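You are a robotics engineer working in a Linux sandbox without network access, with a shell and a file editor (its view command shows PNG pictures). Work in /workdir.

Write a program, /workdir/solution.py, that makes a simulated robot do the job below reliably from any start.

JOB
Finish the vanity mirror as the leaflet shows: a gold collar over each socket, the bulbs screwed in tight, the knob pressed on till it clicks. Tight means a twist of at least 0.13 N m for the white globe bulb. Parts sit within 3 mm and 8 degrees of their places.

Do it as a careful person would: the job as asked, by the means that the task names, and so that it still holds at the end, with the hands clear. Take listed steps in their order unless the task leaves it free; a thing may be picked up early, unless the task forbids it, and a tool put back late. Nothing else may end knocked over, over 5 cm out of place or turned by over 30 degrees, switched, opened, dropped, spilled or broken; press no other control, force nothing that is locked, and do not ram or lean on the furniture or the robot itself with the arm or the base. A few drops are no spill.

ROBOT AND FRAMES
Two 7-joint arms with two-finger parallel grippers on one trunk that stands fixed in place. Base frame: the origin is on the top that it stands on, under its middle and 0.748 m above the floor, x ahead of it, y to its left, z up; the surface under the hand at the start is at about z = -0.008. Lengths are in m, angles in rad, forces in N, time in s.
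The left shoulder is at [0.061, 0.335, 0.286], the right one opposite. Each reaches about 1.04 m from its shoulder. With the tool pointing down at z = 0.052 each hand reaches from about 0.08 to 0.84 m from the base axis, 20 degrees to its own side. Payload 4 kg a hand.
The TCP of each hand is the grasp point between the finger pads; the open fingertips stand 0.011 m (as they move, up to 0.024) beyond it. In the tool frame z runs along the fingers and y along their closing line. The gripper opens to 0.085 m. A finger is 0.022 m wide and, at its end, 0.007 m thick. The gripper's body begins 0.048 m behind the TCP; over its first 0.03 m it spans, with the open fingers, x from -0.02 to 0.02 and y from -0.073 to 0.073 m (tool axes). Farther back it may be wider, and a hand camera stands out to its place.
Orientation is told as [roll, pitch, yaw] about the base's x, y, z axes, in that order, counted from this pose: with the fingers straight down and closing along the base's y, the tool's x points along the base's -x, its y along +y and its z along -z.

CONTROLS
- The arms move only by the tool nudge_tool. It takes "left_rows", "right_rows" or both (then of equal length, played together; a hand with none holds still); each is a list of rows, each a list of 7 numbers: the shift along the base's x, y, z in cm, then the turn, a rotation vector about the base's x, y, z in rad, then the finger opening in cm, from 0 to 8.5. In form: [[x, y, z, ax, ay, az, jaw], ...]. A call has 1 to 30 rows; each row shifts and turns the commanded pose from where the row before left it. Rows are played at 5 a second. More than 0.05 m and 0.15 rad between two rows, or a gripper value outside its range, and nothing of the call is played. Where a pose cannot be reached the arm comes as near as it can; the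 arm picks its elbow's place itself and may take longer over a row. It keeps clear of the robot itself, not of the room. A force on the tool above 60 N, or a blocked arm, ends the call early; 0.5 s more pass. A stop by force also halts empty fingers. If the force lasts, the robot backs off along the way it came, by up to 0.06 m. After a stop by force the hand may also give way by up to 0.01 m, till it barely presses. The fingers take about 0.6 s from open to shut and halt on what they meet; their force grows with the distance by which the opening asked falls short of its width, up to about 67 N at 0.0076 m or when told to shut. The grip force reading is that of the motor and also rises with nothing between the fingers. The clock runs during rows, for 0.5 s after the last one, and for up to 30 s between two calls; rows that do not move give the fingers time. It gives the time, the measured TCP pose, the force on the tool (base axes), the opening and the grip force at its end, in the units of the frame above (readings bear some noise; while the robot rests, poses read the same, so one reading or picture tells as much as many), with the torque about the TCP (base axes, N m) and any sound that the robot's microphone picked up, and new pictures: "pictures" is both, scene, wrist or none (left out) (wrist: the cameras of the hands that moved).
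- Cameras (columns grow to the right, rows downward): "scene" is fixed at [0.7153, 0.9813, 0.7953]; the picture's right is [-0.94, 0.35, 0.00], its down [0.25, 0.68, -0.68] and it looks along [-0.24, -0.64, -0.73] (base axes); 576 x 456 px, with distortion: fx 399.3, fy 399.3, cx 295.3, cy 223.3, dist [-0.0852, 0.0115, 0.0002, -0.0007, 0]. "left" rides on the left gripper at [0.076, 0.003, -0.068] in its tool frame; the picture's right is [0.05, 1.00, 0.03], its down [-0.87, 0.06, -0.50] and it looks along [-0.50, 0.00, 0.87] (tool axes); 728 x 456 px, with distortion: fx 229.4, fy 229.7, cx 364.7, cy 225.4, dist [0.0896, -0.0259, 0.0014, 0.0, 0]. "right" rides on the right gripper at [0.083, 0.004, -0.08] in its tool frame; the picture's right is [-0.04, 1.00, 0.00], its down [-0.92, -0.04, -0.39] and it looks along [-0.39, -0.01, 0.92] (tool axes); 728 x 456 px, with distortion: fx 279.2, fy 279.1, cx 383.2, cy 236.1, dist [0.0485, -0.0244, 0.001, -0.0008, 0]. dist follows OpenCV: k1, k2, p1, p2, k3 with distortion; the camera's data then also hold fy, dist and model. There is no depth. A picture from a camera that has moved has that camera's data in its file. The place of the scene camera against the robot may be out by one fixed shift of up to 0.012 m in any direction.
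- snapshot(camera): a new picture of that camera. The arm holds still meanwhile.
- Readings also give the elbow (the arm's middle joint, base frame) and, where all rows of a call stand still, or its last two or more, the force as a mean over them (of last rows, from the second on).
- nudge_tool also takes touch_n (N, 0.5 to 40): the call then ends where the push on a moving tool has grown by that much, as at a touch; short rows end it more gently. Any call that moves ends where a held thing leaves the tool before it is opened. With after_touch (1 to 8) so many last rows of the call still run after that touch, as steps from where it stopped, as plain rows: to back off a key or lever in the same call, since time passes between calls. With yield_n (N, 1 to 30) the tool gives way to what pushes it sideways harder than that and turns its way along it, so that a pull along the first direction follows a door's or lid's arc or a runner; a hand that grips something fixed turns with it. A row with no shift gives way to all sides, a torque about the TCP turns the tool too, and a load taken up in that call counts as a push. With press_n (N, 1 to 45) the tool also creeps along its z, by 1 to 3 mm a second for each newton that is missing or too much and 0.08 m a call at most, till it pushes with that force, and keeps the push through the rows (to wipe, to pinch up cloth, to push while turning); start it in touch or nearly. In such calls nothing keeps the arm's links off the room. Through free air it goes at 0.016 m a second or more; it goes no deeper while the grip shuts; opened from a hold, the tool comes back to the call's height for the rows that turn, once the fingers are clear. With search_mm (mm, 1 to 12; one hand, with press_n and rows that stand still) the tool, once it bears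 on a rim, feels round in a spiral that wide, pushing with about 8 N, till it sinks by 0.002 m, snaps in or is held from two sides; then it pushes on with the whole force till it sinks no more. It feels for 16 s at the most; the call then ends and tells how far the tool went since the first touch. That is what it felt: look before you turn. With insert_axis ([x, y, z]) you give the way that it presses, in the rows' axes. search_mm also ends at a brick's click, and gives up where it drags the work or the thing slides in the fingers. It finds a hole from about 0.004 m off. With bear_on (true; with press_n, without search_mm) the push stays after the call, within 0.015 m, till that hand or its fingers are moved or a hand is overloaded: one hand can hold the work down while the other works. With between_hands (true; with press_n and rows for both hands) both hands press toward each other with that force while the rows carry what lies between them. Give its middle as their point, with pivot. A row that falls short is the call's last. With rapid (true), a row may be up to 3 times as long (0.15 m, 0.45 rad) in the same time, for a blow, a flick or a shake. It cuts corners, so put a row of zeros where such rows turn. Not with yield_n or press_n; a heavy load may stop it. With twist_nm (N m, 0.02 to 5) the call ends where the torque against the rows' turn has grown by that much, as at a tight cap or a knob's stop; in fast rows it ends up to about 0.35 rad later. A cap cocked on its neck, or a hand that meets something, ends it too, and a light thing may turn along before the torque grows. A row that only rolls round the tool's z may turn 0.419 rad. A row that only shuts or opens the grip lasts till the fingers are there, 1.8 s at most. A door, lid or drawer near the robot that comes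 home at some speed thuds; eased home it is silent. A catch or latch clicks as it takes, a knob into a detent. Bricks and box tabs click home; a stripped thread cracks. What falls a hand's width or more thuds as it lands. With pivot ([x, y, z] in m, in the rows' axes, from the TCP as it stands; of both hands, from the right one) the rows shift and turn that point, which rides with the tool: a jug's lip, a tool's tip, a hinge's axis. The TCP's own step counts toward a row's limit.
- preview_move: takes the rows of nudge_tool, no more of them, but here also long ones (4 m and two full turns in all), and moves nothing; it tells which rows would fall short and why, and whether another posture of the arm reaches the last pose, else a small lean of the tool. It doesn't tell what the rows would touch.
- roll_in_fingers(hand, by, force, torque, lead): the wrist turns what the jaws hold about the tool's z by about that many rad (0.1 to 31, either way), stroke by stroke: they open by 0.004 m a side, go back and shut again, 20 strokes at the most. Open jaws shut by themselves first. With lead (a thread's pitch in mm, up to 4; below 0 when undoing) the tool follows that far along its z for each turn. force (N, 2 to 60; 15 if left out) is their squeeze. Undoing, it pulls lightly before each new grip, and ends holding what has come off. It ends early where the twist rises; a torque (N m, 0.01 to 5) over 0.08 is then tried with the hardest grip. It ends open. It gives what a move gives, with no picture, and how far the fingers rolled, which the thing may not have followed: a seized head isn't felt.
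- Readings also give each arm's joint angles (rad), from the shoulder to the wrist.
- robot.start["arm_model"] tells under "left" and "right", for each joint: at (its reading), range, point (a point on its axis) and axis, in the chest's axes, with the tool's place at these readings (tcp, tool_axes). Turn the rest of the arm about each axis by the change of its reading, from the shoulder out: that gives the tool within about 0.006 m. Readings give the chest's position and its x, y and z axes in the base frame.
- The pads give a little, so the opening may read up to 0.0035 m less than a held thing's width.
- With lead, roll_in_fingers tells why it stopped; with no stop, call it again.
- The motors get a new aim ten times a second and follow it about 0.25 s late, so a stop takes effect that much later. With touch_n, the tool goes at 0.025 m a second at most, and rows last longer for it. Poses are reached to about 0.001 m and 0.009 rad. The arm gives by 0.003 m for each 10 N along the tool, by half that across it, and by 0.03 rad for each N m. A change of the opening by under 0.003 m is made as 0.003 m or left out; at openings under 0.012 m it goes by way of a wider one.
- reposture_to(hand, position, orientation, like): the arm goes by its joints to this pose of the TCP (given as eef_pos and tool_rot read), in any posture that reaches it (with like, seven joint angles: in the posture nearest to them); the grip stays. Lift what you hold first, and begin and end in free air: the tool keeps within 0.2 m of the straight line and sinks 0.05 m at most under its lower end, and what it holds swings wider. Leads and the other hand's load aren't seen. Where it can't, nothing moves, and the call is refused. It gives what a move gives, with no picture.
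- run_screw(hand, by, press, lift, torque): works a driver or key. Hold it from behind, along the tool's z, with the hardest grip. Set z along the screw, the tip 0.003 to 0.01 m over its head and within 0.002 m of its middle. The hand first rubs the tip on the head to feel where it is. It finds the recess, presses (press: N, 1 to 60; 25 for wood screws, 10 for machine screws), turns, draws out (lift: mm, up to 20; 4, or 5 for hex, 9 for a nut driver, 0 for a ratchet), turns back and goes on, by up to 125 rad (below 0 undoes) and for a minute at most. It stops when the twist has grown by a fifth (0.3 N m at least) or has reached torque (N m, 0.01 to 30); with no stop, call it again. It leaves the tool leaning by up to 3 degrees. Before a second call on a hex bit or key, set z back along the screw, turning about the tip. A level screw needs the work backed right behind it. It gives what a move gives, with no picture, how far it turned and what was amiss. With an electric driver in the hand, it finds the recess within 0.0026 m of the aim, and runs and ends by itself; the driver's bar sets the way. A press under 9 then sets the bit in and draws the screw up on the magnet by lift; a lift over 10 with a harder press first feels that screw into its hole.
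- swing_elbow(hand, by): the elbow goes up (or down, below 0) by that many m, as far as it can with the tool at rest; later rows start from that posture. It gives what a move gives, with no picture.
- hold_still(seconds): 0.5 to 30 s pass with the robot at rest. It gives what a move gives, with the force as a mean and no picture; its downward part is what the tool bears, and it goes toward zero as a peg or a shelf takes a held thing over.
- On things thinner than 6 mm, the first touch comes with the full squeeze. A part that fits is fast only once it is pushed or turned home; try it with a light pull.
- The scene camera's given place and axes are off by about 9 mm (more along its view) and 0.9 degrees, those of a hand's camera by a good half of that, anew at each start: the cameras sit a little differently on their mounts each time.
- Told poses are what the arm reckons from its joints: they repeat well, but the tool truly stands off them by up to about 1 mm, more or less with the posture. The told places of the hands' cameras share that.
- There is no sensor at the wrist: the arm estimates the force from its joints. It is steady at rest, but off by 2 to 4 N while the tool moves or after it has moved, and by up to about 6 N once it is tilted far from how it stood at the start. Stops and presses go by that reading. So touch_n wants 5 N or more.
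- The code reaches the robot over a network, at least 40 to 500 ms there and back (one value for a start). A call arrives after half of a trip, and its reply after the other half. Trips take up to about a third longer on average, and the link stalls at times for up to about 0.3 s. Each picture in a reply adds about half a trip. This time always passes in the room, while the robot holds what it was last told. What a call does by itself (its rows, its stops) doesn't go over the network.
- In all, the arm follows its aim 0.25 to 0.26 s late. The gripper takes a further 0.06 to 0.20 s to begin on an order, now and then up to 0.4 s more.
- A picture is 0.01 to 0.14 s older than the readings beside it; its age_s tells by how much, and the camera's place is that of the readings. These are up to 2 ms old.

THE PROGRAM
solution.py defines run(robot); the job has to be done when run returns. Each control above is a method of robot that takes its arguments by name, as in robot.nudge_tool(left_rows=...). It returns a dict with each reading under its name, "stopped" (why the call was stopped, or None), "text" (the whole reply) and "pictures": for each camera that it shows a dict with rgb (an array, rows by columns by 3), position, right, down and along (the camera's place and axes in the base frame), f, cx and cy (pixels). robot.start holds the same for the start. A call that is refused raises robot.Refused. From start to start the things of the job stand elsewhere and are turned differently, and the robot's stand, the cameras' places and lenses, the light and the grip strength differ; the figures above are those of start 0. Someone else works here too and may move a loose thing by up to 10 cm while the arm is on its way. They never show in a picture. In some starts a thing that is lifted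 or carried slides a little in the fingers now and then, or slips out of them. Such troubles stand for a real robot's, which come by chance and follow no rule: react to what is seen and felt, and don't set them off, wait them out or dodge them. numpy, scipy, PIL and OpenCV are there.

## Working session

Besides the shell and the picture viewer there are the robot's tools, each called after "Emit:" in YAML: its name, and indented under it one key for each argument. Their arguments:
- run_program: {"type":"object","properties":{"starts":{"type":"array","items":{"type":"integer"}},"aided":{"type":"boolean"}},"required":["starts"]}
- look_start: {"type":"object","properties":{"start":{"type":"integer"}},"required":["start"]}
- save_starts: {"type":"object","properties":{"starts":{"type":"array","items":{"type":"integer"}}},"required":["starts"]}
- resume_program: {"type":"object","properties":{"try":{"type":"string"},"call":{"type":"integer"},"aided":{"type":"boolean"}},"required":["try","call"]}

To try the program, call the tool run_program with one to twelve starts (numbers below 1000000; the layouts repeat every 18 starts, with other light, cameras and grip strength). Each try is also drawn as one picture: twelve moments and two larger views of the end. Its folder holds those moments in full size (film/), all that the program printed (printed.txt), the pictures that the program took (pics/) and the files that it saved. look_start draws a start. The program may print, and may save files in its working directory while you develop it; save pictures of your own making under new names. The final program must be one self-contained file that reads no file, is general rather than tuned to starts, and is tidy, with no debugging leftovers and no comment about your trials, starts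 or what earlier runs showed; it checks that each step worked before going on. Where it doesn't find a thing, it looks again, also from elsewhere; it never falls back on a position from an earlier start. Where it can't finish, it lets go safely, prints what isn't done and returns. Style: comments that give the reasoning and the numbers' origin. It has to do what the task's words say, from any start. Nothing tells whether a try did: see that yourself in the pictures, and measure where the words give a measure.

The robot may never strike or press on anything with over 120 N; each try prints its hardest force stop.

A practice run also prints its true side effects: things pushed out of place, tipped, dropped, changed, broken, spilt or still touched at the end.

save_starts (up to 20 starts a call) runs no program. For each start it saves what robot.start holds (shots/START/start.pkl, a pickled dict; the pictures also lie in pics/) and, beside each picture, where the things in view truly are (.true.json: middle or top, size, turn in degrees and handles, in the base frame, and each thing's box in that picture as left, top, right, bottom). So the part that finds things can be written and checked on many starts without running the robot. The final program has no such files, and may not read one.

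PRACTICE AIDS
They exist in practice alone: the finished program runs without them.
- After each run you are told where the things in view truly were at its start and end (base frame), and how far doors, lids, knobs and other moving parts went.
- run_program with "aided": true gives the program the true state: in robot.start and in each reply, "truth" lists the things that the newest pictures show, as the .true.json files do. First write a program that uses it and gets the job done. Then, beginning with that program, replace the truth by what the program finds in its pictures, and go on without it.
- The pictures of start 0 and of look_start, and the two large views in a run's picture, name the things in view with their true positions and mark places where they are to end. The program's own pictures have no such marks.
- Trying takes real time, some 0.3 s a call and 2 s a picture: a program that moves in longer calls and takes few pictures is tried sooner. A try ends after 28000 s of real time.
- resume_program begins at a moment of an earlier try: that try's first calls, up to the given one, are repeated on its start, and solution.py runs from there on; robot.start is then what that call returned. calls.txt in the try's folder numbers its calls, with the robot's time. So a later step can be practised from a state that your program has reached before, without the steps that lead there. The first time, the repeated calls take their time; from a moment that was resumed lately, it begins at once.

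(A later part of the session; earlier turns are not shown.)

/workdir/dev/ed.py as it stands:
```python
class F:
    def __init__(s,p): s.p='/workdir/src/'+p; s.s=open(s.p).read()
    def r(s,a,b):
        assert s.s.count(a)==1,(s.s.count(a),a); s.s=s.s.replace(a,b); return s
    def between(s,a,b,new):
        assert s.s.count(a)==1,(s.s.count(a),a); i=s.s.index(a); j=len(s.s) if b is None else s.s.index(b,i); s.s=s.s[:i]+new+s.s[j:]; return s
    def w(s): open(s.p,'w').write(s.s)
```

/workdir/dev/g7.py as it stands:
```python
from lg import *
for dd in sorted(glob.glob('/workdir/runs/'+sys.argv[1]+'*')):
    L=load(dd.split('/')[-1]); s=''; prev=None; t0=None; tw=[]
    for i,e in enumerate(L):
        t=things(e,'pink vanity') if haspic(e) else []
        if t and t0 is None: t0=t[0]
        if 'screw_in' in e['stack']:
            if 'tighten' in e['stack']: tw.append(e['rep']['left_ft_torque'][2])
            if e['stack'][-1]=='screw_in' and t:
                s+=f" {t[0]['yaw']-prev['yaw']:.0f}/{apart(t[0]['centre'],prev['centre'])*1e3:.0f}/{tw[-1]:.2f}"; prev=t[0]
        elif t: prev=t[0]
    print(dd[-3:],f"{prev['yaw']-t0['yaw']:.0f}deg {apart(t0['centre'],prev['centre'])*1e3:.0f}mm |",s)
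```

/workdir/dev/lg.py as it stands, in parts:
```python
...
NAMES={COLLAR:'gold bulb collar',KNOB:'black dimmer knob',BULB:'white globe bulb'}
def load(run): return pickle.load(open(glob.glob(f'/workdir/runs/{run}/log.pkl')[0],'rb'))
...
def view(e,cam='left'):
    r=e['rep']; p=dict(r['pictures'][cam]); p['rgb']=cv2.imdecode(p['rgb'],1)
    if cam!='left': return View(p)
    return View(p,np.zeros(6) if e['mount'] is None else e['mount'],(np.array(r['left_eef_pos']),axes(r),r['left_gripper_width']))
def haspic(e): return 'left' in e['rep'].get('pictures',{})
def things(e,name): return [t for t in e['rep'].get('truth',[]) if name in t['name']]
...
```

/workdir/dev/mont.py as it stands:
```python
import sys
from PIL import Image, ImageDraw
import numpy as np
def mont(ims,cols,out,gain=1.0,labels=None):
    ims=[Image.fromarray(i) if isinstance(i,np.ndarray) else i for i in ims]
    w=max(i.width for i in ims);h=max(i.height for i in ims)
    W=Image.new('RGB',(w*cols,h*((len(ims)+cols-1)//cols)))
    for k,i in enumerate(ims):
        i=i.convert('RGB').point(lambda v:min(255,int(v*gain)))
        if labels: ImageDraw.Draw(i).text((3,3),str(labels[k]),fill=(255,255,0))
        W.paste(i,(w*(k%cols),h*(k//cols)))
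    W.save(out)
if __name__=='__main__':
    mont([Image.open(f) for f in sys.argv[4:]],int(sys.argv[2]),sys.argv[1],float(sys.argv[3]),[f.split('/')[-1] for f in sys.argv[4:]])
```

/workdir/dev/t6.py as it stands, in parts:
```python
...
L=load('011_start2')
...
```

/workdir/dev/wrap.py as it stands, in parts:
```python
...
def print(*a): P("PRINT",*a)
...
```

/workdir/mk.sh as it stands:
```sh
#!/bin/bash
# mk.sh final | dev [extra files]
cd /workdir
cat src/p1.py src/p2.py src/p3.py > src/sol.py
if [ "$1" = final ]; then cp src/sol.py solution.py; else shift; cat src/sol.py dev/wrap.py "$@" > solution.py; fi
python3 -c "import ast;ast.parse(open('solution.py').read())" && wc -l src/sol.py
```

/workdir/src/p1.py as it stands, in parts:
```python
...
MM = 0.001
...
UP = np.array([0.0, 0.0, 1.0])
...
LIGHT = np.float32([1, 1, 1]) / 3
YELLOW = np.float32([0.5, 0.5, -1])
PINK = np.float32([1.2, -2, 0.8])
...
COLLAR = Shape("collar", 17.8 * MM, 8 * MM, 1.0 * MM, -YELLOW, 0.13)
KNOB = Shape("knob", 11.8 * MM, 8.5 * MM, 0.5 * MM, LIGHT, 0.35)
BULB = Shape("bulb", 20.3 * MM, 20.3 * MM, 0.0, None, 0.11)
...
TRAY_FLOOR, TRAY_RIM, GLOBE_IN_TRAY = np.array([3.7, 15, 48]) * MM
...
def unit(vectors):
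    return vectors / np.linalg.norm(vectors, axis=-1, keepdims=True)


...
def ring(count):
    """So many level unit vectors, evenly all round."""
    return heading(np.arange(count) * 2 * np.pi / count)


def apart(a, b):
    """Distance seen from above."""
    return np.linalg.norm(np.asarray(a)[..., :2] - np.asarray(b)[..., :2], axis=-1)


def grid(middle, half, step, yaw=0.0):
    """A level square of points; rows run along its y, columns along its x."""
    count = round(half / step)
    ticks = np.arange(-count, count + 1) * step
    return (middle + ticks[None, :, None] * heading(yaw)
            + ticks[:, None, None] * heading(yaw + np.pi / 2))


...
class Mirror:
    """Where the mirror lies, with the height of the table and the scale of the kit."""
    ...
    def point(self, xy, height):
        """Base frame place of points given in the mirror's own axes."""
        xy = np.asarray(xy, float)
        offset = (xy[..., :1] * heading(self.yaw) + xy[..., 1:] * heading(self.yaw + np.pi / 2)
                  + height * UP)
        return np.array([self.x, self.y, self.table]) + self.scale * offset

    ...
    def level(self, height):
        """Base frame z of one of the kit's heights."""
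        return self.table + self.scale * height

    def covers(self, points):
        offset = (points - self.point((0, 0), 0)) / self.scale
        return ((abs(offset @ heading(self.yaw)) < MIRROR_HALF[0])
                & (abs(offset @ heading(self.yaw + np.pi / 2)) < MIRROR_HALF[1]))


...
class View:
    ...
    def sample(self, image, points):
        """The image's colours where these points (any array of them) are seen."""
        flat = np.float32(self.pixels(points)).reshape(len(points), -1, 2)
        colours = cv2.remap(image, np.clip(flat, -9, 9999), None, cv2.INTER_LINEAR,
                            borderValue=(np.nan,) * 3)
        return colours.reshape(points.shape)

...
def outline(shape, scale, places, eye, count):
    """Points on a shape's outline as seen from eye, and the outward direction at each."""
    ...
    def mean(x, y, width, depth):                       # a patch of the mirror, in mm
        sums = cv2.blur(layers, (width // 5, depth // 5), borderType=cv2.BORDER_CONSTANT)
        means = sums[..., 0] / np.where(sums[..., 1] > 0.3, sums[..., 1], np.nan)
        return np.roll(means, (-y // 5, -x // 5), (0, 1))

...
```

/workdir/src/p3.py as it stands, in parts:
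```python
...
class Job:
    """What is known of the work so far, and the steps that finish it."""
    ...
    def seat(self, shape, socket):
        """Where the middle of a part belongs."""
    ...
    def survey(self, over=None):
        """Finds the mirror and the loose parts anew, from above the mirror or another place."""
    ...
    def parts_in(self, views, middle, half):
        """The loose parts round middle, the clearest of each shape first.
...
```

```bash
cd /workdir/dev; cat > h1.py <<'E'
from lg import *
# collect overview + inspect views with true globe centres
D=[]
for d in sorted(glob.glob('/workdir/runs/02[234]*')+glob.glob('/workdir/runs/01[567]*')):
    run=d.split('/')[-1]; L=load(run); P=[i for i,e in enumerate(L) if haspic(e)]
    n=6 if run[:3]>'022' else 3
    I=[i for i in P if 'measure_mirror' in L[i]['stack']][-6-n:]; nxt=L[I[-1]+1]
    for i in I[:n]: L[i]['mount']=nxt['mount']; L[i]['mirror']=nxt['mirror']
    J=[i for i in P if 'survey' in L[i]['stack'] and i>300 and not L[i]['rep']['stopped']][:12] if run in('022_start133','024_start146') else []
    K=[i for i in P if 'inspect' in L[i]['stack'] and not L[i]['rep']['stopped']]
    for kind,S in(('far',I[:n]+J),('near',K[-5:])):
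        for i in S: D.append((run,i,kind,L[i]))
pickle.dump(D,open('bulbviews.pkl','wb')); print(len(D))
E
python3 h1.py; cat > h2.py <<'E'
from lg import *
D=pickle.load(open('bulbviews.pkl','rb'))
def steps(v,k,P,a,b):
    pts,o=outline(BULB,k,np.float32(P),v.eye,12); return v.sample(v.log,pts-a*MM*o)-v.sample(v.log,pts+b*MM*o)
def rank(c,lo=1,hi=5):
    r=np.sort(c,-1); return np.where(np.isnan(r[...,8]),np.nan,r[...,lo:hi].mean(-1))
def f(s,wl=1,wy=1,wp=1): return np.sqrt((wl*np.maximum(s@LIGHT,0))**2+(wy*s@YELLOW)**2+(wp*np.minimum(s@PINK,0))**2)
VAR={'cur':lambda A,B:rank(f(A)),'4':lambda A,B:rank(f(B)),'p2':lambda A,B:rank(f(A,1,1.5,2)),'4p2':lambda A,B:rank(f(B,1,1.5,2)),'p3':lambda A,B:rank(f(A,.5,1.5,2.5)),'4p3':lambda A,B:rank(f(B,.5,1.5,2.5)),
 'sy':lambda A,B:rank(np.sqrt((.5*np.maximum(A@LIGHT,0))**2+(1.5*np.maximum(A@YELLOW,0))**2+(2.5*np.minimum(A@PINK,0))**2))}
R={(k,n):([],[]) for k in('far','near') for n in VAR}
for q,(run,i,kind,e) in enumerate(D):
    m=Mirror(*e['mirror']); v=view(e); z=m.level(GLOBE_IN_TRAY)
    for t in things(e,'globe'):
        c=np.r_[t['centre'][:2],z]
        if m.covers(c) or t['tilt']>3 or (kind=='near' and apart(c,v.hand[0])>.06): continue
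        G=grid(c,4*MM,2*MM); A,B=steps(v,m.scale,G,2.5,2.5),steps(v,m.scale,G,4,4)
        for n,g in VAR.items():
            s=g(A,B)
            if np.isfinite(s[2,2]): R[kind,n][0].append(np.nanmax(s))
    if q%3: continue
    G=grid(np.r_[m.x,m.y,z],.45,3*MM) if kind=='far' else grid(np.r_[v.hand[0][:2],z],.16,3*MM); ok=apart(G,[m.x,m.y])<.45
    for t in e['rep']['truth']:
        if t['name'] in NAMES.values():
            c=np.array(t['centre'])+(.011*UP if 'globe' in t['name'] else 0); c=c+(v.eye-c)*(z-c[2])/(v.eye-c)[2]; ok&=apart(G,c)>.025
    A,B=steps(v,m.scale,G,2.5,2.5),steps(v,m.scale,G,4,4)
    for n,g in VAR.items(): R[kind,n][1].append(np.nanmax(g(A,B)[ok]))
np.set_printoptions(precision=3)
for k,(t,fa) in R.items(): print(k,len(t),np.percentile(t,[0,.5,2,10,50]),len(fa),np.percentile(fa,[50,75,90,100]))
E
python3 h2.py
```

```text
446
('far', 'cur') 1080 [0.066 0.084 0.12  0.176 0.286] 82 [0.154 0.182 0.208 0.266]
('far', '4') 1074 [0.084 0.105 0.16  0.228 0.37 ] 82 [0.242 0.29  0.332 0.429]
('far', 'p2') 1080 [0.1   0.116 0.144 0.213 0.311] 82 [0.198 0.237 0.266 0.309]
('far', '4p2') 1074 [0.131 0.151 0.19  0.271 0.398] 82 [0.315 0.382 0.419 0.479]
('far', 'p3') 1080 [0.098 0.108 0.121 0.155 0.205] 82 [0.159 0.201 0.224 0.303]
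('far', '4p3') 1074 [0.128 0.145 0.158 0.208 0.262] 82 [0.25  0.311 0.35  0.453]
('far', 'sy') 1080 [0.044 0.057 0.077 0.114 0.188] 82 [0.13  0.147 0.177 0.269]
('near', 'cur') 262 [0.155 0.155 0.18  0.227 0.328] 67 [0.109 0.126 0.161 0.314]
('near', '4') 262 [0.18  0.183 0.21  0.254 0.35 ] 67 [0.173 0.222 0.269 0.354]
('near', 'p2') 262 [0.195 0.211 0.24  0.275 0.361] 67 [0.132 0.166 0.212 0.483]
('near', '4p2') 262 [0.212 0.243 0.259 0.301 0.38 ] 67 [0.216 0.254 0.319 0.662]
('near', 'p3') 262 [0.171 0.192 0.199 0.216 0.253] 67 [0.114 0.148 0.185 0.455]
('near', '4p3') 262 [0.182 0.211 0.222 0.235 0.27 ] 67 [0.167 0.209 0.249 0.794]
('near', 'sy') 262 [0.082 0.117 0.152 0.186 0.249] 67 [0.097 0.107 0.146 0.291]
```

```bash
cd /workdir/dev; cat > ed8.py <<'E'
from ed import *
(F('p1.py').r('None, 0.11)','None, 0.09)')
.r('''        contrast = np.sqrt(np.maximum(step @ LIGHT, 0) ** 2 + (step @ YELLOW) ** 2
                           + np.minimum(step @ PINK, 0) ** 2)
''','''        # A globe may be no lighter than the table; then only its hue tells it from the wood.
        contrast = np.sqrt(np.maximum(step @ LIGHT, 0) ** 2 + (1.5 * step @ YELLOW) ** 2
                           + np.minimum(2 * step @ PINK, 0) ** 2)
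''').r('[:20]:','[:40]:').r('share > 0.45 and','share > 0.5 and').w())
(F('p3.py')
.r('''        taken = [self.seat(*part) for part in self.seated]
''','''        eye = np.mean([view.eye for view in views], 0)
        # What lies in line with a known part is that part, taken for one of another height.
        taken = [self.seat(*part) for part in self.seated]
''').r('''                        and all(apart(place, other) > shape.radius + 9 * MM for other in taken)):
''','''                        and all(np.linalg.norm(np.cross(unit(place - eye), other - eye))
                                > shape.radius for other in taken)):
''')
.r('self.trays = []                                     # where each kind lay at first','self.trays = {}                                     # where each kind lay at first')
.r('self.trays = [np.mean(places, 0) for places in self.loose.values() if places]','self.trays = {shape: np.median(places, 0) for shape, places in self.loose.items() if places}')
.r('''        for over in (None, *self.trays):
            if not self.loose[shape]:
                self.survey(over)
''','''        for kind in (None, *sorted(self.trays, key=lambda other: other is not shape)):
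            if not self.loose[shape]:
                self.survey(self.trays.get(kind))
''').w())
E
python3 ed8.py; cd ..; ./mk.sh dev; cd dev
cat > f2.py <<'E'
from lg import *
# regression of all logged surveys
n=0
for d in sorted(glob.glob(f'/workdir/runs/{sys.argv[1]}*'))[int(sys.argv[2])::2]:
    run=d.split('/')[-1]; L=load(run); P=[i for i,e in enumerate(L) if haspic(e)]; c=6 if run[:3]>'022' else 3
    I=[i for i in P if 'measure_mirror' in L[i]['stack']][-6-c:]; nxt=L[I[-1]+1]
    for i in I[:c]: L[i]['mount']=nxt['mount']; L[i]['mirror']=nxt['mirror']
    J=[i for i in P if 'survey' in L[i]['stack'] and not L[i]['rep']['stopped']][:30]
    for g in [I[:c]]+[J[k:k+c] for k in range(0,len(J)-c+1,c)]:
        E=[L[i] for i in g]; m=Mirror(*E[0]['mirror']); V=[view(e) for e in E]; s=''
        j=Job.__new__(Job); j.mirror=m; j.turned=np.full(6,30.); j.loose={COLLAR:[],KNOB:[],BULB:[]}
        TT={sh:[np.array(t['centre']) for e in E for t in things(e,nm) if 'tray' not in t['name']] for sh,nm in NAMES.items()}
        j.seated={(sh,k) for sh in NAMES for k in ([None] if sh is KNOB else range(6)) if any(apart(t,j.seat(sh,k))<.01 for t in TT[sh])}
        parts=j.parts_in(V,m.point((0,0),0),.45)
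        for sh,T in TT.items():
            s+=''.join(f' FALSE {sh.name} #{k}/{len(parts[sh])} {p*1e3}' for k,p in enumerate(parts[sh]) if not T or apart(T,p).min()>.02)
            n+=len(parts[sh]); s+=''.join({f' miss {sh.name}' for t in T if not m.covers(t) and not any(apart(p,t)<.014 for p in parts[sh]) and c==6})
        if s: print(run,g[0],s,flush=True)
import time;print(n,time.process_time())
E
cat > par.sh <<'E'
(OMP_NUM_THREADS=1 python3 "$@" 0 > /tmp/a 2>&1 & OMP_NUM_THREADS=1 python3 "$@" 1 >/tmp/b 2>&1; wait); cat /tmp/a /tmp/b | cut -c1-200 | tail -40
E
bash par.sh f2.py "02[34]"
```

```text
1289 src/sol.py
024_start150 690  miss bulb
201 120.996248407
023_start134 51  miss knob
023_start134 101  miss knob
023_start134 116  miss knob
023_start134 123  miss knob
216 109.464308099
```

```bash
cd /workdir/dev; cat > h3.py <<'E'
from lg import *
# regression of the single inspect views
n=0
for d in sorted(glob.glob(f'/workdir/runs/{sys.argv[1]}*'))[int(sys.argv[2])::2]:
    run=d.split('/')[-1]; L=load(run); s=''
    for i,e in enumerate(L):
        if not(haspic(e) and 'inspect' in e['stack']) or e['rep']['stopped']: continue
        m=Mirror(*e['mirror']); v=view(e); n+=1
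        j=Job.__new__(Job); j.mirror=m; j.turned=np.full(6,30.); j.loose={COLLAR:[],KNOB:[],BULB:[]}
        TT={sh:[np.array(t['centre']) for t in things(e,nm) if 'tray' not in t['name']] for sh,nm in NAMES.items()}
        j.seated={(sh,k) for sh in NAMES for k in ([None] if sh is KNOB else range(6)) if any(apart(t,j.seat(sh,k))<.01 for t in TT[sh])}
        mid=v.eye+.2*v.hand[1]@unit(np.array([-.15,0,1])); parts=j.parts_in([v],mid,.13)
        for sh,T in TT.items():
            s+=''.join(f' F{i}{sh.name[0]}{apart(p,mid)*1e3:.0f}' for p in parts[sh] if not T or apart(T,p).min()>.02)
            s+=''.join({f' MISS{i}{sh.name[0]}{apart(t,mid)*1e3:.0f}' for t in T if not m.covers(t) and apart(t,mid)<.06 and not any(apart(p,t)<.014 for p in parts[sh])})
    if s: print(run[-3:],s,flush=True)
print(n)
E
bash par.sh h3.py "02[234]"; bash par.sh f2.py "0[12][27]"
```

```text
137  F66b144
211
125  MISS36k58
203
Traceback (most recent call last):
  File "/workdir/dev/f2.py", line 6, in <module>
    I=[i for i in P if 'measure_mirror' in L[i]['stack']][-6-c:]; nxt=L[I[-1]+1]
                                                                        ~^^^^
IndexError: list index out of range
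Traceback (most recent call last):
  File "/workdir/dev/f2.py", line 6, in <module>
    I=[i for i in P if 'measure_mirror' in L[i]['stack']][-6-c:]; nxt=L[I[-1]+1]
                                                                        ~^^^^
IndexError: list index out of range
```

```bash
cd /workdir; cd dev; bash par.sh f2.py "022"; sed -n '/def feel_in/,/def put_on/p' ../src/p3.py
```

```text
68 19.828509955
96 50.239425037
    def feel_in(self, shape, pose, entry):
        """Lowers the held part by touch; where it lands on the rim, tries ever wider round it."""
        arm = self.arm
        # About how far off each part may be and still be guided in by its chamfer.
        stride = {COLLAR: 1.2 * MM, KNOB: 0.8 * MM, BULB: 2.2 * MM}[shape]
        offsets = [np.zeros(3), *np.vstack([n * stride * ring(6 * n) for n in (1, 2, 3, 4)])]
        # A part may have slid up the fingers, so they go on beyond its seat, as far as they
        # can without meeting the mirror.
        beyond = {COLLAR: 0.5 * MM, KNOB: 3 * MM, BULB: 8 * MM}[shape]
        rim, short, lowest = 0.0, entry + 5 * MM, (np.inf, None)
        while offsets:
            offset = offsets.pop(0)
            arm.move(pose.shifted(offset + (max(entry, short) + 3 * MM) * UP), step=15 * MM)
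            touched = arm.move(pose.shifted(offset - beyond * UP), step=1.5 * MM, touch_n=TOUCH)
            if shape is BULB and not touched:
                raise Setback("the bulb is not held with its thread down")
            short = arm.tcp[2] - pose.tcp[2]
            # Rims are 7 mm high at least.  The part is in if it got within half of that of its
            # seat, or well below where the rim was felt.  If it has left the fingers, it may be
            # in as well; the check that follows will tell.
            if short < max(3.2 * MM, rim - 0.7 * entry) or not arm.holding:
                return
            rim = min(max(rim, short), entry + 6 * MM)
            if short < lowest[0]:
                lowest = (short, offset)
            if lowest[0] < rim - 0.7 * entry:           # an earlier spot was right after all
                offsets.insert(0, lowest[1])
                lowest = (np.inf, None)
        raise Setback(f"the {shape.name} does not go on")

    def put_on(self, shape, socket, held):
```

```bash
cd /workdir/dev; cat > ed9.py <<'E'
from ed import *
(F('p3.py')
.between('        # About how far off each part may be','        rim, short, lowest =','''        stride, beyond, slack = MM * np.array(FEEL[shape])
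        offsets = [np.zeros(3), *np.vstack([n * stride * ring(6 * n) for n in (1, 2, 3, 4)
                                            if n * stride < 0.01])]
''')
.between('            # Rims are 7 mm high','                return\n','''            # It is in if it got to its seat, or well below where the rim was felt.  If it has
            # left the fingers, it may be in as well; the check that follows will tell.
            if short < max(slack, rim - 0.6 * entry) or not arm.holding:
''').r('rim - 0.7 * entry:','rim - 0.6 * entry:')
.r('''# The mirror lies loose and''','''# Feeling a part in, in mm: how far off its chamfer still guides it; how far the fingers go on
# beyond its seat in case it has slid up in them, short of meeting the mirror; and how much too
# high it may stand and count as in.  That is under half of the lowest rim, 7.5 mm, but more for
# a bulb, which stands up to 1.7 mm higher on a long thread.
FEEL = {COLLAR: (1.2, 0.5, 3.2), KNOB: (0.8, 3, 3.2), BULB: (4, 8, 4.6)}

# The mirror lies loose and''').w())
E
python3 ed9.py; cd ..; ./mk.sh dev; awk 'length>100{print FILENAME": "FNR}' src/p?.py
```

```text
1291 src/sol.py
```

Emit:
run_program:
  starts: [146,150,152,153,154,155,156,157]
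  aided: true

```text
start 146: the program ran to its end; ended at 1256 s after 484 calls; force stops 0; side effects: none; picture: runs/025_start146/film.png
truly, at the start (base frame, m): pink vanity mirror middle [0.538, 0.468, 0.022], turned -133.0 degrees; gold bulb collar middle [0.595, 0.751, 0.011], turned 81.0 degrees; gold bulb collar middle [0.659, 0.712, 0.011], turned -93.0 degrees; gold bulb collar middle [0.723, 0.647, 0.011], turned -41.0 degrees; gold bulb collar middle [0.556, 0.7, 0.011], turned 103.0 degrees; gold bulb collar middle [0.61, 0.646, 0.011], turned 122.0 degrees; gold bulb collar middle [0.685, 0.604, 0.011], turned 121.0 degrees; white globe bulb middle [0.28, 0.416, 0.036], turned 127.0 degrees; white globe bulb middle [0.342, 0.366, 0.036], turned -130.0 degrees; white globe bulb middle [0.405, 0.315, 0.036], turned 28.0 degrees; white globe bulb middle [0.238, 0.365, 0.036], turned -40.0 degrees; white globe bulb middle [0.301, 0.314, 0.036], turned -128.0 degrees; white globe bulb middle [0.363, 0.263, 0.036], turned -49.0 degrees; black dimmer knob middle [0.527, 0.753, 0.011], turned -62.0 degrees; purple pyjama t-shirt middle [0.272, 0.079, 0.029], its own corners (two of the hem, then the upper outer ends) [[0.306, -0.027, 0.005], [0.168, 0.05, 0.005], [0.219, 0.047, 0.018], [0.35, 0.057, 0.004]], the middle of its top edge [0.223, 0.141, 0.004], 22% lying open; white laundry basket middle [0.26, 0.064, 0.029], turned -38.0 degrees
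truly, at the end (base frame, m): pink vanity mirror middle [0.543, 0.47, 0.022], turned -141.0 degrees; gold bulb collar middle [0.623, 0.535, 0.035], turned -97.0 degrees; gold bulb collar middle [0.678, 0.469, 0.035], turned 14.0 degrees; gold bulb collar middle [0.569, 0.602, 0.035], turned 81.0 degrees; gold bulb collar middle [0.41, 0.471, 0.035], turned 35.0 degrees; gold bulb collar middle [0.518, 0.339, 0.035], turned 140.0 degrees; gold bulb collar middle [0.464, 0.405, 0.035], turned 112.0 degrees; white globe bulb middle [0.409, 0.472, 0.061], turned 102.0 degrees; white globe bulb middle [0.623, 0.535, 0.061], turned 7.0 degrees; white globe bulb middle [0.569, 0.602, 0.061], turned 163.0 degrees; white globe bulb middle [0.518, 0.339, 0.061], turned -132.0 degrees; white globe bulb middle [0.463, 0.405, 0.061], turned -36.0 degrees; white globe bulb middle [0.677, 0.469, 0.061], turned -65.0 degrees; black dimmer knob middle [0.485, 0.542, 0.038], turned 119.0 degrees; purple pyjama t-shirt middle [0.272, 0.079, 0.029], its own corners (two of the hem, then the upper outer ends) [[0.306, -0.027, 0.005], [0.168, 0.05, 0.005], [0.219, 0.047, 0.018], [0.35, 0.057, 0.004]], the middle of its top edge [0.223, 0.141, 0.004], 22% lying open; white laundry basket middle [0.26, 0.064, 0.029], turned -38.0 degrees

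start 150: the program ran to its end; ended at 1347 s after 570 calls; force stops 0; side effects: none; picture: runs/025_start150/film.png
truly, at the start (base frame, m): pink vanity mirror middle [0.52, 0.417, 0.016], turned -132.0 degrees; gold bulb collar middle [0.687, 0.645, 0.005], turned -108.0 degrees; gold bulb collar middle [0.712, 0.598, 0.005], turned 174.0 degrees; gold bulb collar middle [0.763, 0.567, 0.005], turned 38.0 degrees; gold bulb collar middle [0.651, 0.607, 0.005], turned -87.0 degrees; gold bulb collar middle [0.684, 0.547, 0.005], turned -144.0 degrees; gold bulb collar middle [0.713, 0.504, 0.005], turned 9.0 degrees; white globe bulb middle [0.308, 0.332, 0.03], turned 57.0 degrees; white globe bulb middle [0.374, 0.283, 0.03], turned -112.0 degrees; white globe bulb middle [0.439, 0.233, 0.03], turned -176.0 degrees; white globe bulb middle [0.268, 0.278, 0.03], turned -88.0 degrees; white globe bulb middle [0.333, 0.229, 0.03], turned 120.0 degrees; white globe bulb middle [0.398, 0.18, 0.03], turned -98.0 degrees; black dimmer knob middle [0.608, 0.648, 0.006], turned -39.0 degrees; blue collar tray middle [0.685, 0.598, -0.001], turned -138.0 degrees; purple pyjama t-shirt middle [0.258, 0.046, 0.023], its own corners (two of the hem, then the upper outer ends) [[0.283, -0.063, -0.002], [0.152, 0.026, -0.002], [0.203, 0.019, 0.012], [0.334, 0.017, -0.002]], the middle of its top edge [0.215, 0.112, -0.002], 21% lying open
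truly, at the end (base frame, m): pink vanity mirror middle [0.525, 0.421, 0.016], turned -131.0 degrees; gold bulb collar middle [0.457, 0.342, 0.03], turned -89.0 degrees; gold bulb collar middle [0.527, 0.557, 0.03], turned 94.0 degrees; gold bulb collar middle [0.593, 0.499, 0.03], turned -112.0 degrees; gold bulb collar middle [0.392, 0.398, 0.03], turned 33.0 degrees; gold bulb collar middle [0.659, 0.443, 0.03], turned -168.0 degrees; gold bulb collar middle [0.522, 0.285, 0.03], turned 50.0 degrees; white globe bulb middle [0.391, 0.398, 0.055], turned -101.0 degrees; white globe bulb middle [0.659, 0.443, 0.055], turned 86.0 degrees; white globe bulb middle [0.527, 0.556, 0.055], turned 167.0 degrees; white globe bulb middle [0.523, 0.285, 0.055], turned 43.0 degrees; white globe bulb middle [0.457, 0.342, 0.055], turned 57.0 degrees; white globe bulb middle [0.593, 0.5, 0.055], turned -121.0 degrees; black dimmer knob middle [0.453, 0.482, 0.033], turned -155.0 degrees; purple pyjama t-shirt middle [0.258, 0.046, 0.023], its own corners (two of the hem, then the upper outer ends) [[0.283, -0.063, -0.002], [0.152, 0.026, -0.002], [0.203, 0.019, 0.012], [0.334, 0.017, -0.002]], the middle of its top edge [0.215, 0.112, -0.002], 21% lying open; white laundry basket middle [0.245, 0.032, 0.022], turned -43.0 degrees

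start 152: the program ran to its end; ended at 1120 s after 476 calls; force stops 0; side effects: none; picture: runs/025_start152/film.png
truly, at the start (base frame, m): pink vanity mirror middle [0.562, 0.433, 0.018], turned -136.0 degrees; gold bulb collar middle [0.646, 0.688, 0.007], turned -152.0 degrees; gold bulb collar middle [0.71, 0.645, 0.007], turned 138.0 degrees; gold bulb collar middle [0.752, 0.596, 0.007], turned 133.0 degrees; gold bulb collar middle [0.623, 0.645, 0.007], turned 52.0 degrees; gold bulb collar middle [0.653, 0.603, 0.007], turned -43.0 degrees; gold bulb collar middle [0.704, 0.578, 0.007], turned 39.0 degrees; white globe bulb middle [0.32, 0.411, 0.032], turned -138.0 degrees; white globe bulb middle [0.378, 0.353, 0.032], turned -24.0 degrees; white globe bulb middle [0.435, 0.295, 0.032], turned 116.0 degrees; white globe bulb middle [0.272, 0.363, 0.032], turned 92.0 degrees; white globe bulb middle [0.33, 0.305, 0.032], turned -14.0 degrees; white globe bulb middle [0.388, 0.247, 0.032], turned -156.0 degrees; black dimmer knob middle [0.556, 0.733, 0.007], turned 163.0 degrees; blue collar tray middle [0.654, 0.655, 0.001], turned -130.0 degrees; grey bulb tray middle [0.354, 0.329, 0.006], turned -135.0 degrees
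truly, at the end (base frame, m): pink vanity mirror middle [0.564, 0.433, 0.018], turned -136.0 degrees; gold bulb collar middle [0.7, 0.442, 0.031], turned 148.0 degrees; gold bulb collar middle [0.639, 0.505, 0.031], turned 113.0 degrees; gold bulb collar middle [0.579, 0.568, 0.031], turned 63.0 degrees; gold bulb collar middle [0.429, 0.423, 0.031], turned 172.0 degrees; gold bulb collar middle [0.548, 0.298, 0.031], turned -3.0 degrees; gold bulb collar middle [0.489, 0.361, 0.031], turned 64.0 degrees; white globe bulb middle [0.429, 0.424, 0.057], turned 53.0 degrees; white globe bulb middle [0.7, 0.443, 0.057], turned 147.0 degrees; white globe bulb middle [0.579, 0.568, 0.057], turned 91.0 degrees; white globe bulb middle [0.549, 0.298, 0.057], turned 178.0 degrees; white globe bulb middle [0.489, 0.361, 0.057], turned -89.0 degrees; white globe bulb middle [0.64, 0.505, 0.057], turned 165.0 degrees; black dimmer knob middle [0.499, 0.501, 0.034], turned -17.0 degrees; vanity mirror leaflet middle [0.742, 0.253, 0.132], turned -134.0 degrees; grey bulb tray middle [0.354, 0.329, 0.006], turned -135.0 degrees

start 153: the program ran to its end; ended at 1087 s after 488 calls; force stops 0; side effects: none; picture: runs/025_start153/film.png
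truly, at the start (base frame, m): pink vanity mirror middle [0.571, 0.443, 0.023], turned 143.0 degrees; gold bulb collar middle [0.642, 0.717, 0.011], turned -112.0 degrees; gold bulb collar middle [0.696, 0.693, 0.011], turned 166.0 degrees; gold bulb collar middle [0.768, 0.633, 0.011], turned -135.0 degrees; gold bulb collar middle [0.632, 0.664, 0.011], turned 19.0 degrees; gold bulb collar middle [0.674, 0.622, 0.011], turned -147.0 degrees; gold bulb collar middle [0.726, 0.601, 0.011], turned -167.0 degrees; white globe bulb middle [0.345, 0.387, 0.038], turned 131.0 degrees; white globe bulb middle [0.41, 0.333, 0.038], turned 98.0 degrees; white globe bulb middle [0.475, 0.278, 0.038], turned -144.0 degrees; white globe bulb middle [0.3, 0.334, 0.038], turned -28.0 degrees; white globe bulb middle [0.365, 0.279, 0.038], turned 0.0 degrees; white globe bulb middle [0.43, 0.224, 0.038], turned 89.0 degrees; black dimmer knob middle [0.57, 0.714, 0.012], turned -149.0 degrees; purple pyjama t-shirt middle [0.297, 0.067, 0.029], its own corners (two of the hem, then the upper outer ends) [[0.331, -0.039, 0.005], [0.194, 0.04, 0.005], [0.244, 0.036, 0.018], [0.376, 0.044, 0.004]], the middle of its top edge [0.25, 0.13, 0.004], 22% lying open; white laundry basket middle [0.286, 0.053, 0.03], turned -39.0 degrees
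truly, at the end (base frame, m): pink vanity mirror middle [0.58, 0.444, 0.023], turned 142.0 degrees; gold bulb collar middle [0.721, 0.449, 0.037], turned -53.0 degrees; gold bulb collar middle [0.665, 0.378, 0.037], turned -100.0 degrees; gold bulb collar middle [0.55, 0.582, 0.037], turned 149.0 degrees; gold bulb collar middle [0.494, 0.511, 0.037], turned 73.0 degrees; gold bulb collar middle [0.439, 0.439, 0.037], turned -29.0 degrees; gold bulb collar middle [0.61, 0.307, 0.037], turned -148.0 degrees; white globe bulb middle [0.666, 0.377, 0.064], turned 124.0 degrees; white globe bulb middle [0.55, 0.582, 0.064], turned 110.0 degrees; white globe bulb middle [0.721, 0.449, 0.064], turned 83.0 degrees; white globe bulb middle [0.439, 0.439, 0.064], turned -60.0 degrees; white globe bulb middle [0.494, 0.511, 0.064], turned 157.0 degrees; white globe bulb middle [0.61, 0.306, 0.064], turned -84.0 degrees; black dimmer knob middle [0.64, 0.521, 0.04], turned 90.0 degrees; purple pyjama t-shirt middle [0.297, 0.067, 0.029], its own corners (two of the hem, then the upper outer ends) [[0.331, -0.039, 0.005], [0.194, 0.04, 0.005], [0.244, 0.036, 0.018], [0.376, 0.044, 0.004]], the middle of its top edge [0.25, 0.13, 0.004], 22% lying open; white laundry basket middle [0.286, 0.053, 0.03], turned -39.0 degrees

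start 154: the program ran to its end; ended at 1371 s after 568 calls; force stops 0; side effects: none; picture: runs/025_start154/film.png
truly, at the start (base frame, m): pink vanity mirror middle [0.49, 0.477, 0.014], turned -123.0 degrees; gold bulb collar middle [0.67, 0.668, 0.003], turned -141.0 degrees; gold bulb collar middle [0.731, 0.649, 0.003], turned -86.0 degrees; gold bulb collar middle [0.771, 0.61, 0.003], turned -83.0 degrees; gold bulb collar middle [0.629, 0.636, 0.003], turned 56.0 degrees; gold bulb collar middle [0.693, 0.603, 0.003], turned -50.0 degrees; gold bulb collar middle [0.749, 0.535, 0.003], turned 25.0 degrees; white globe bulb middle [0.372, 0.314, 0.028], turned 129.0 degrees; white globe bulb middle [0.428, 0.254, 0.028], turned 38.0 degrees; white globe bulb middle [0.484, 0.194, 0.028], turned 0.0 degrees; white globe bulb middle [0.323, 0.267, 0.028], turned 121.0 degrees; white globe bulb middle [0.379, 0.208, 0.028], turned -39.0 degrees; white globe bulb middle [0.435, 0.148, 0.028], turned -12.0 degrees; black dimmer knob middle [0.617, 0.707, 0.003], turned -133.0 degrees; blue collar tray middle [0.678, 0.643, -0.003], turned -130.0 degrees; purple pyjama t-shirt middle [0.256, 0.069, 0.021], its own corners (two of the hem, then the upper outer ends) [[0.286, -0.038, -0.004], [0.151, 0.045, -0.004], [0.202, 0.04, 0.009], [0.334, 0.044, -0.004]], the middle of its top edge [0.21, 0.133, -0.004], 21% lying open
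truly, at the end (base frame, m): pink vanity mirror middle [0.494, 0.477, 0.014], turned -124.0 degrees; gold bulb collar middle [0.552, 0.564, 0.028], turned -157.0 degrees; gold bulb collar middle [0.48, 0.613, 0.028], turned 154.0 degrees; gold bulb collar middle [0.625, 0.515, 0.028], turned 46.0 degrees; gold bulb collar middle [0.508, 0.342, 0.028], turned 100.0 degrees; gold bulb collar middle [0.363, 0.439, 0.028], turned -166.0 degrees; gold bulb collar middle [0.435, 0.39, 0.028], turned -161.0 degrees; white globe bulb middle [0.363, 0.44, 0.053], turned 18.0 degrees; white globe bulb middle [0.48, 0.612, 0.053], turned 66.0 degrees; white globe bulb middle [0.552, 0.564, 0.053], turned 49.0 degrees; white globe bulb middle [0.435, 0.391, 0.053], turned 115.0 degrees; white globe bulb middle [0.624, 0.515, 0.053], turned -136.0 degrees; white globe bulb middle [0.507, 0.342, 0.053], turned 132.0 degrees; black dimmer knob middle [0.416, 0.53, 0.03], turned 112.0 degrees; purple pyjama t-shirt middle [0.256, 0.069, 0.021], its own corners (two of the hem, then the upper outer ends) [[0.286, -0.038, -0.004], [0.151, 0.045, -0.004], [0.202, 0.04, 0.009], [0.334, 0.044, -0.004]], the middle of its top edge [0.21, 0.133, -0.004], 21% lying open; white laundry basket middle [0.244, 0.055, 0.02], turned -41.0 degrees

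start 155: the program ran to its end; ended at 1074 s after 497 calls; force stops 0; side effects: none; picture: runs/025_start155/film.png
truly, at the start (base frame, m): pink vanity mirror middle [0.554, 0.426, 0.02], turned -132.0 degrees; gold bulb collar middle [0.567, 0.713, 0.01], turned -86.0 degrees; gold bulb collar middle [0.659, 0.665, 0.01], turned 153.0 degrees; gold bulb collar middle [0.704, 0.633, 0.01], turned 70.0 degrees; gold bulb collar middle [0.536, 0.658, 0.01], turned -8.0 degrees; gold bulb collar middle [0.614, 0.632, 0.01], turned 14.0 degrees; gold bulb collar middle [0.656, 0.601, 0.01], turned 134.0 degrees; white globe bulb middle [0.299, 0.352, 0.033], turned 17.0 degrees; white globe bulb middle [0.366, 0.321, 0.033], turned 28.0 degrees; white globe bulb middle [0.434, 0.29, 0.033], turned -30.0 degrees; white globe bulb middle [0.274, 0.297, 0.033], turned -76.0 degrees; white globe bulb middle [0.341, 0.266, 0.033], turned -74.0 degrees; white globe bulb middle [0.408, 0.234, 0.033], turned -54.0 degrees; black dimmer knob middle [0.525, 0.714, 0.011], turned 29.0 degrees; blue collar tray middle [0.595, 0.673, 0.006], turned -122.0 degrees; grey bulb tray middle [0.354, 0.293, 0.009], turned -115.0 degrees
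truly, at the end (base frame, m): pink vanity mirror middle [0.563, 0.429, 0.02], turned -134.0 degrees; gold bulb collar middle [0.572, 0.551, 0.032], turned 57.0 degrees; gold bulb collar middle [0.44, 0.415, 0.032], turned -134.0 degrees; gold bulb collar middle [0.685, 0.442, 0.032], turned -51.0 degrees; gold bulb collar middle [0.629, 0.497, 0.032], turned -20.0 degrees; gold bulb collar middle [0.498, 0.361, 0.032], turned 53.0 degrees; gold bulb collar middle [0.554, 0.306, 0.032], turned 174.0 degrees; white globe bulb middle [0.441, 0.415, 0.055], turned 105.0 degrees; white globe bulb middle [0.629, 0.497, 0.055], turned -71.0 degrees; white globe bulb middle [0.572, 0.552, 0.055], turned -129.0 degrees; white globe bulb middle [0.555, 0.306, 0.055], turned -69.0 degrees; white globe bulb middle [0.498, 0.361, 0.055], turned 113.0 degrees; white globe bulb middle [0.686, 0.443, 0.055], turned 28.0 degrees; black dimmer knob middle [0.502, 0.488, 0.035], turned 91.0 degrees; vanity mirror leaflet middle [0.762, 0.298, 0.136], turned -132.0 degrees; grey bulb tray middle [0.354, 0.293, 0.009], turned -115.0 degrees

start 156: the program ran to its end; ended at 1196 s after 539 calls; force stops 0; side effects: none; picture: runs/025_start156/film.png
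truly, at the start (base frame, m): pink vanity mirror middle [0.457, 0.527, 0.018], turned -124.0 degrees; gold bulb collar middle [0.641, 0.694, 0.008], turned -39.0 degrees; gold bulb collar middle [0.693, 0.649, 0.008], turned -67.0 degrees; gold bulb collar middle [0.75, 0.629, 0.008], turned -129.0 degrees; gold bulb collar middle [0.591, 0.662, 0.008], turned 127.0 degrees; gold bulb collar middle [0.65, 0.626, 0.008], turned 109.0 degrees; gold bulb collar middle [0.718, 0.567, 0.008], turned 44.0 degrees; white globe bulb middle [0.305, 0.375, 0.031], turned -7.0 degrees; white globe bulb middle [0.371, 0.338, 0.031], turned -89.0 degrees; white globe bulb middle [0.437, 0.301, 0.031], turned 42.0 degrees; white globe bulb middle [0.274, 0.321, 0.031], turned 173.0 degrees; white globe bulb middle [0.34, 0.284, 0.031], turned 104.0 degrees; white globe bulb middle [0.406, 0.247, 0.031], turned 33.0 degrees; black dimmer knob middle [0.553, 0.748, 0.008], turned 69.0 degrees; grey bulb tray middle [0.356, 0.311, 0.007], turned -119.0 degrees; blue collar tray middle [0.649, 0.662, 0.003], turned -129.0 degrees
truly, at the end (base frame, m): pink vanity mirror middle [0.47, 0.529, 0.018], turned -143.0 degrees; gold bulb collar middle [0.44, 0.407, 0.03], turned 134.0 degrees; gold bulb collar middle [0.595, 0.523, 0.03], turned -111.0 degrees; gold bulb collar middle [0.546, 0.587, 0.03], turned 47.0 degrees; gold bulb collar middle [0.392, 0.471, 0.03], turned 107.0 degrees; gold bulb collar middle [0.343, 0.536, 0.03], turned -141.0 degrees; gold bulb collar middle [0.498, 0.651, 0.03], turned -106.0 degrees; white globe bulb middle [0.595, 0.522, 0.054], turned -127.0 degrees; white globe bulb middle [0.547, 0.587, 0.054], turned -27.0 degrees; white globe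 bulb middle [0.499, 0.651, 0.054], turned 102.0 degrees; white globe bulb middle [0.44, 0.407, 0.054], turned -23.0 degrees; white globe bulb middle [0.392, 0.471, 0.054], turned 91.0 degrees; white globe bulb middle [0.344, 0.536, 0.054], turned -99.0 degrees; black dimmer knob middle [0.418, 0.599, 0.033], turned -120.0 degrees; purple pyjama t-shirt middle [0.253, 0.07, 0.026], its own corners (two of the hem, then the upper outer ends) [[0.282, -0.038, 0.002], [0.149, 0.047, 0.002], [0.199, 0.041, 0.015], [0.331, 0.043, 0.001]], the middle of its top edge [0.209, 0.134, 0.002], 21% lying open; white laundry basket middle [0.241, 0.056, 0.025], turned -42.0 degrees

start 157: the program ran to its end; ended at 1431 s after 594 calls; force stops 0; side effects: none; picture: runs/025_start157/film.png
truly, at the start (base frame, m): pink vanity mirror middle [0.527, 0.448, 0.019], turned -125.0 degrees; gold bulb collar middle [0.641, 0.678, 0.009], turned 108.0 degrees; gold bulb collar middle [0.694, 0.631, 0.009], turned 172.0 degrees; gold bulb collar middle [0.741, 0.627, 0.009], turned 14.0 degrees; gold bulb collar middle [0.562, 0.658, 0.009], turned -126.0 degrees; gold bulb collar middle [0.643, 0.608, 0.009], turned 89.0 degrees; gold bulb collar middle [0.676, 0.564, 0.009], turned -88.0 degrees; white globe bulb middle [0.287, 0.39, 0.032], turned -166.0 degrees; white globe bulb middle [0.347, 0.341, 0.032], turned -92.0 degrees; white globe bulb middle [0.407, 0.291, 0.032], turned -11.0 degrees; white globe bulb middle [0.246, 0.341, 0.032], turned 136.0 degrees; white globe bulb middle [0.306, 0.291, 0.032], turned 51.0 degrees; white globe bulb middle [0.366, 0.242, 0.032], turned 96.0 degrees; black dimmer knob middle [0.564, 0.7, 0.009],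 turned -93.0 degrees; purple pyjama t-shirt middle [0.274, 0.068, 0.026], its own corners (two of the hem, then the upper outer ends) [[0.305, -0.039, 0.002], [0.169, 0.042, 0.002], [0.22, 0.038, 0.015], [0.352, 0.044, 0.001]], the middle of its top edge [0.227, 0.131, 0.002], 22% lying open; white laundry basket middle [0.262, 0.054, 0.024], turned -40.0 degrees
truly, at the end (base frame, m): pink vanity mirror middle [0.537, 0.45, 0.019], turned -126.0 degrees; gold bulb collar middle [0.413, 0.417, 0.032], turned -159.0 degrees; gold bulb collar middle [0.663, 0.482, 0.032], turned 87.0 degrees; gold bulb collar middle [0.48, 0.369, 0.032], turned 20.0 degrees; gold bulb collar middle [0.548, 0.321, 0.032], turned -86.0 degrees; gold bulb collar middle [0.595, 0.531, 0.032], turned 49.0 degrees; gold bulb collar middle [0.527, 0.578, 0.032], turned 137.0 degrees; white globe bulb middle [0.547, 0.321, 0.056], turned -73.0 degrees; white globe bulb middle [0.595, 0.531, 0.056], turned -120.0 degrees; white globe bulb middle [0.528, 0.579, 0.056], turned -34.0 degrees; white globe bulb middle [0.48, 0.369, 0.056], turned 74.0 degrees; white globe bulb middle [0.412, 0.417, 0.056], turned -101.0 degrees; white globe bulb middle [0.663, 0.482, 0.056], turned -56.0 degrees; black dimmer knob middle [0.464, 0.502, 0.034], turned 148.0 degrees; purple pyjama t-shirt middle [0.274, 0.068, 0.026], its own corners (two of the hem, then the upper outer ends) [[0.305, -0.039, 0.002], [0.169, 0.042, 0.002], [0.22, 0.038, 0.015], [0.352, 0.044, 0.001]], the middle of its top edge [0.227, 0.131, 0.002], 22% lying open; white laundry basket middle [0.262, 0.054, 0.024], turned -40.0 degrees
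```

```bash
cd /workdir/dev; python3 sm.py 025 | cut -c1-150; python3 g7.py 025 | cut -d'|' -f1 | tr '\n' ';'
```

```text
== 025_start146 616 ok | threads 19.24 19.25 19.26 19.28 19.26 19.23 | snapF 30.7 | cpu 17
   89k2.0x2 380b0.4r-6
== 025_start150 616 ok | threads 22.04 22.08 22.05 22.08 22.07 22.06 | snapF 15.9 | cpu 30
   48 SETBACK ['pick'] the fingers met something beside the collar
   22c-0.3x4 115k1.2x7 323b2.2r-10 391b2.6 448b4.1 451TILT2
== 025_start152 616 ok | threads 15.97 15.98 15.97 15.97 15.99 16.00 | snapF 18.7 | cpu 25
   32 SETBACK ['pick'] the collar had to be drawn out of a corner first
   104k0.8x3 191b-0.7r-6
== 025_start153 616 ok | threads 17.87 17.85 17.85 17.88 17.87 17.87 | snapF 34.3 | cpu 17
  
== 025_start154 616 ok | threads 21.08 21.35 21.15 21.08 21.10 21.06 | snapF 18.5 | cpu 30
   63 SETBACK ['pick', 'confirm'] the collar is not where it was seen
   77 SETBACK ['pick'] the collar had to be drawn out of a corner first
   44c0.0x2 93c-0.1x2 320b0.7r2
== 025_start155 616 ok | threads 17.62 17.63 17.62 17.62 17.60 17.60 | snapF 10.0 | cpu 23
   100 SETBACK ['pick', 'confirm'] the knob is not where it was seen
   56c0.1x5 86c0.1x5 115k0.6x4
== 025_start156 616 ok | threads 21.06 21.10 21.12 21.08 21.11 21.06 | snapF 25.8 | cpu 23
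   72 SETBACK ['pick', 'confirm'] the collar is not where it was seen
   412        mirror_followed 3 0.08 -> True t=932
   534        mirror_followed 5 0.08 -> True t=1186
  
== 025_start157 616 ok | threads 21.89 21.90 21.90 21.87 21.90 21.89 | snapF 5.5 | cpu 18
   88k0.4x14 280b2.4r6
146 -8deg 5mm ;150 1deg 6mm ;152 0deg 2mm ;153 -1deg 9mm ;154 -1deg 4mm ;155 -2deg 9mm ;156 -19deg 13mm ;157 -1deg 10mm ;
```

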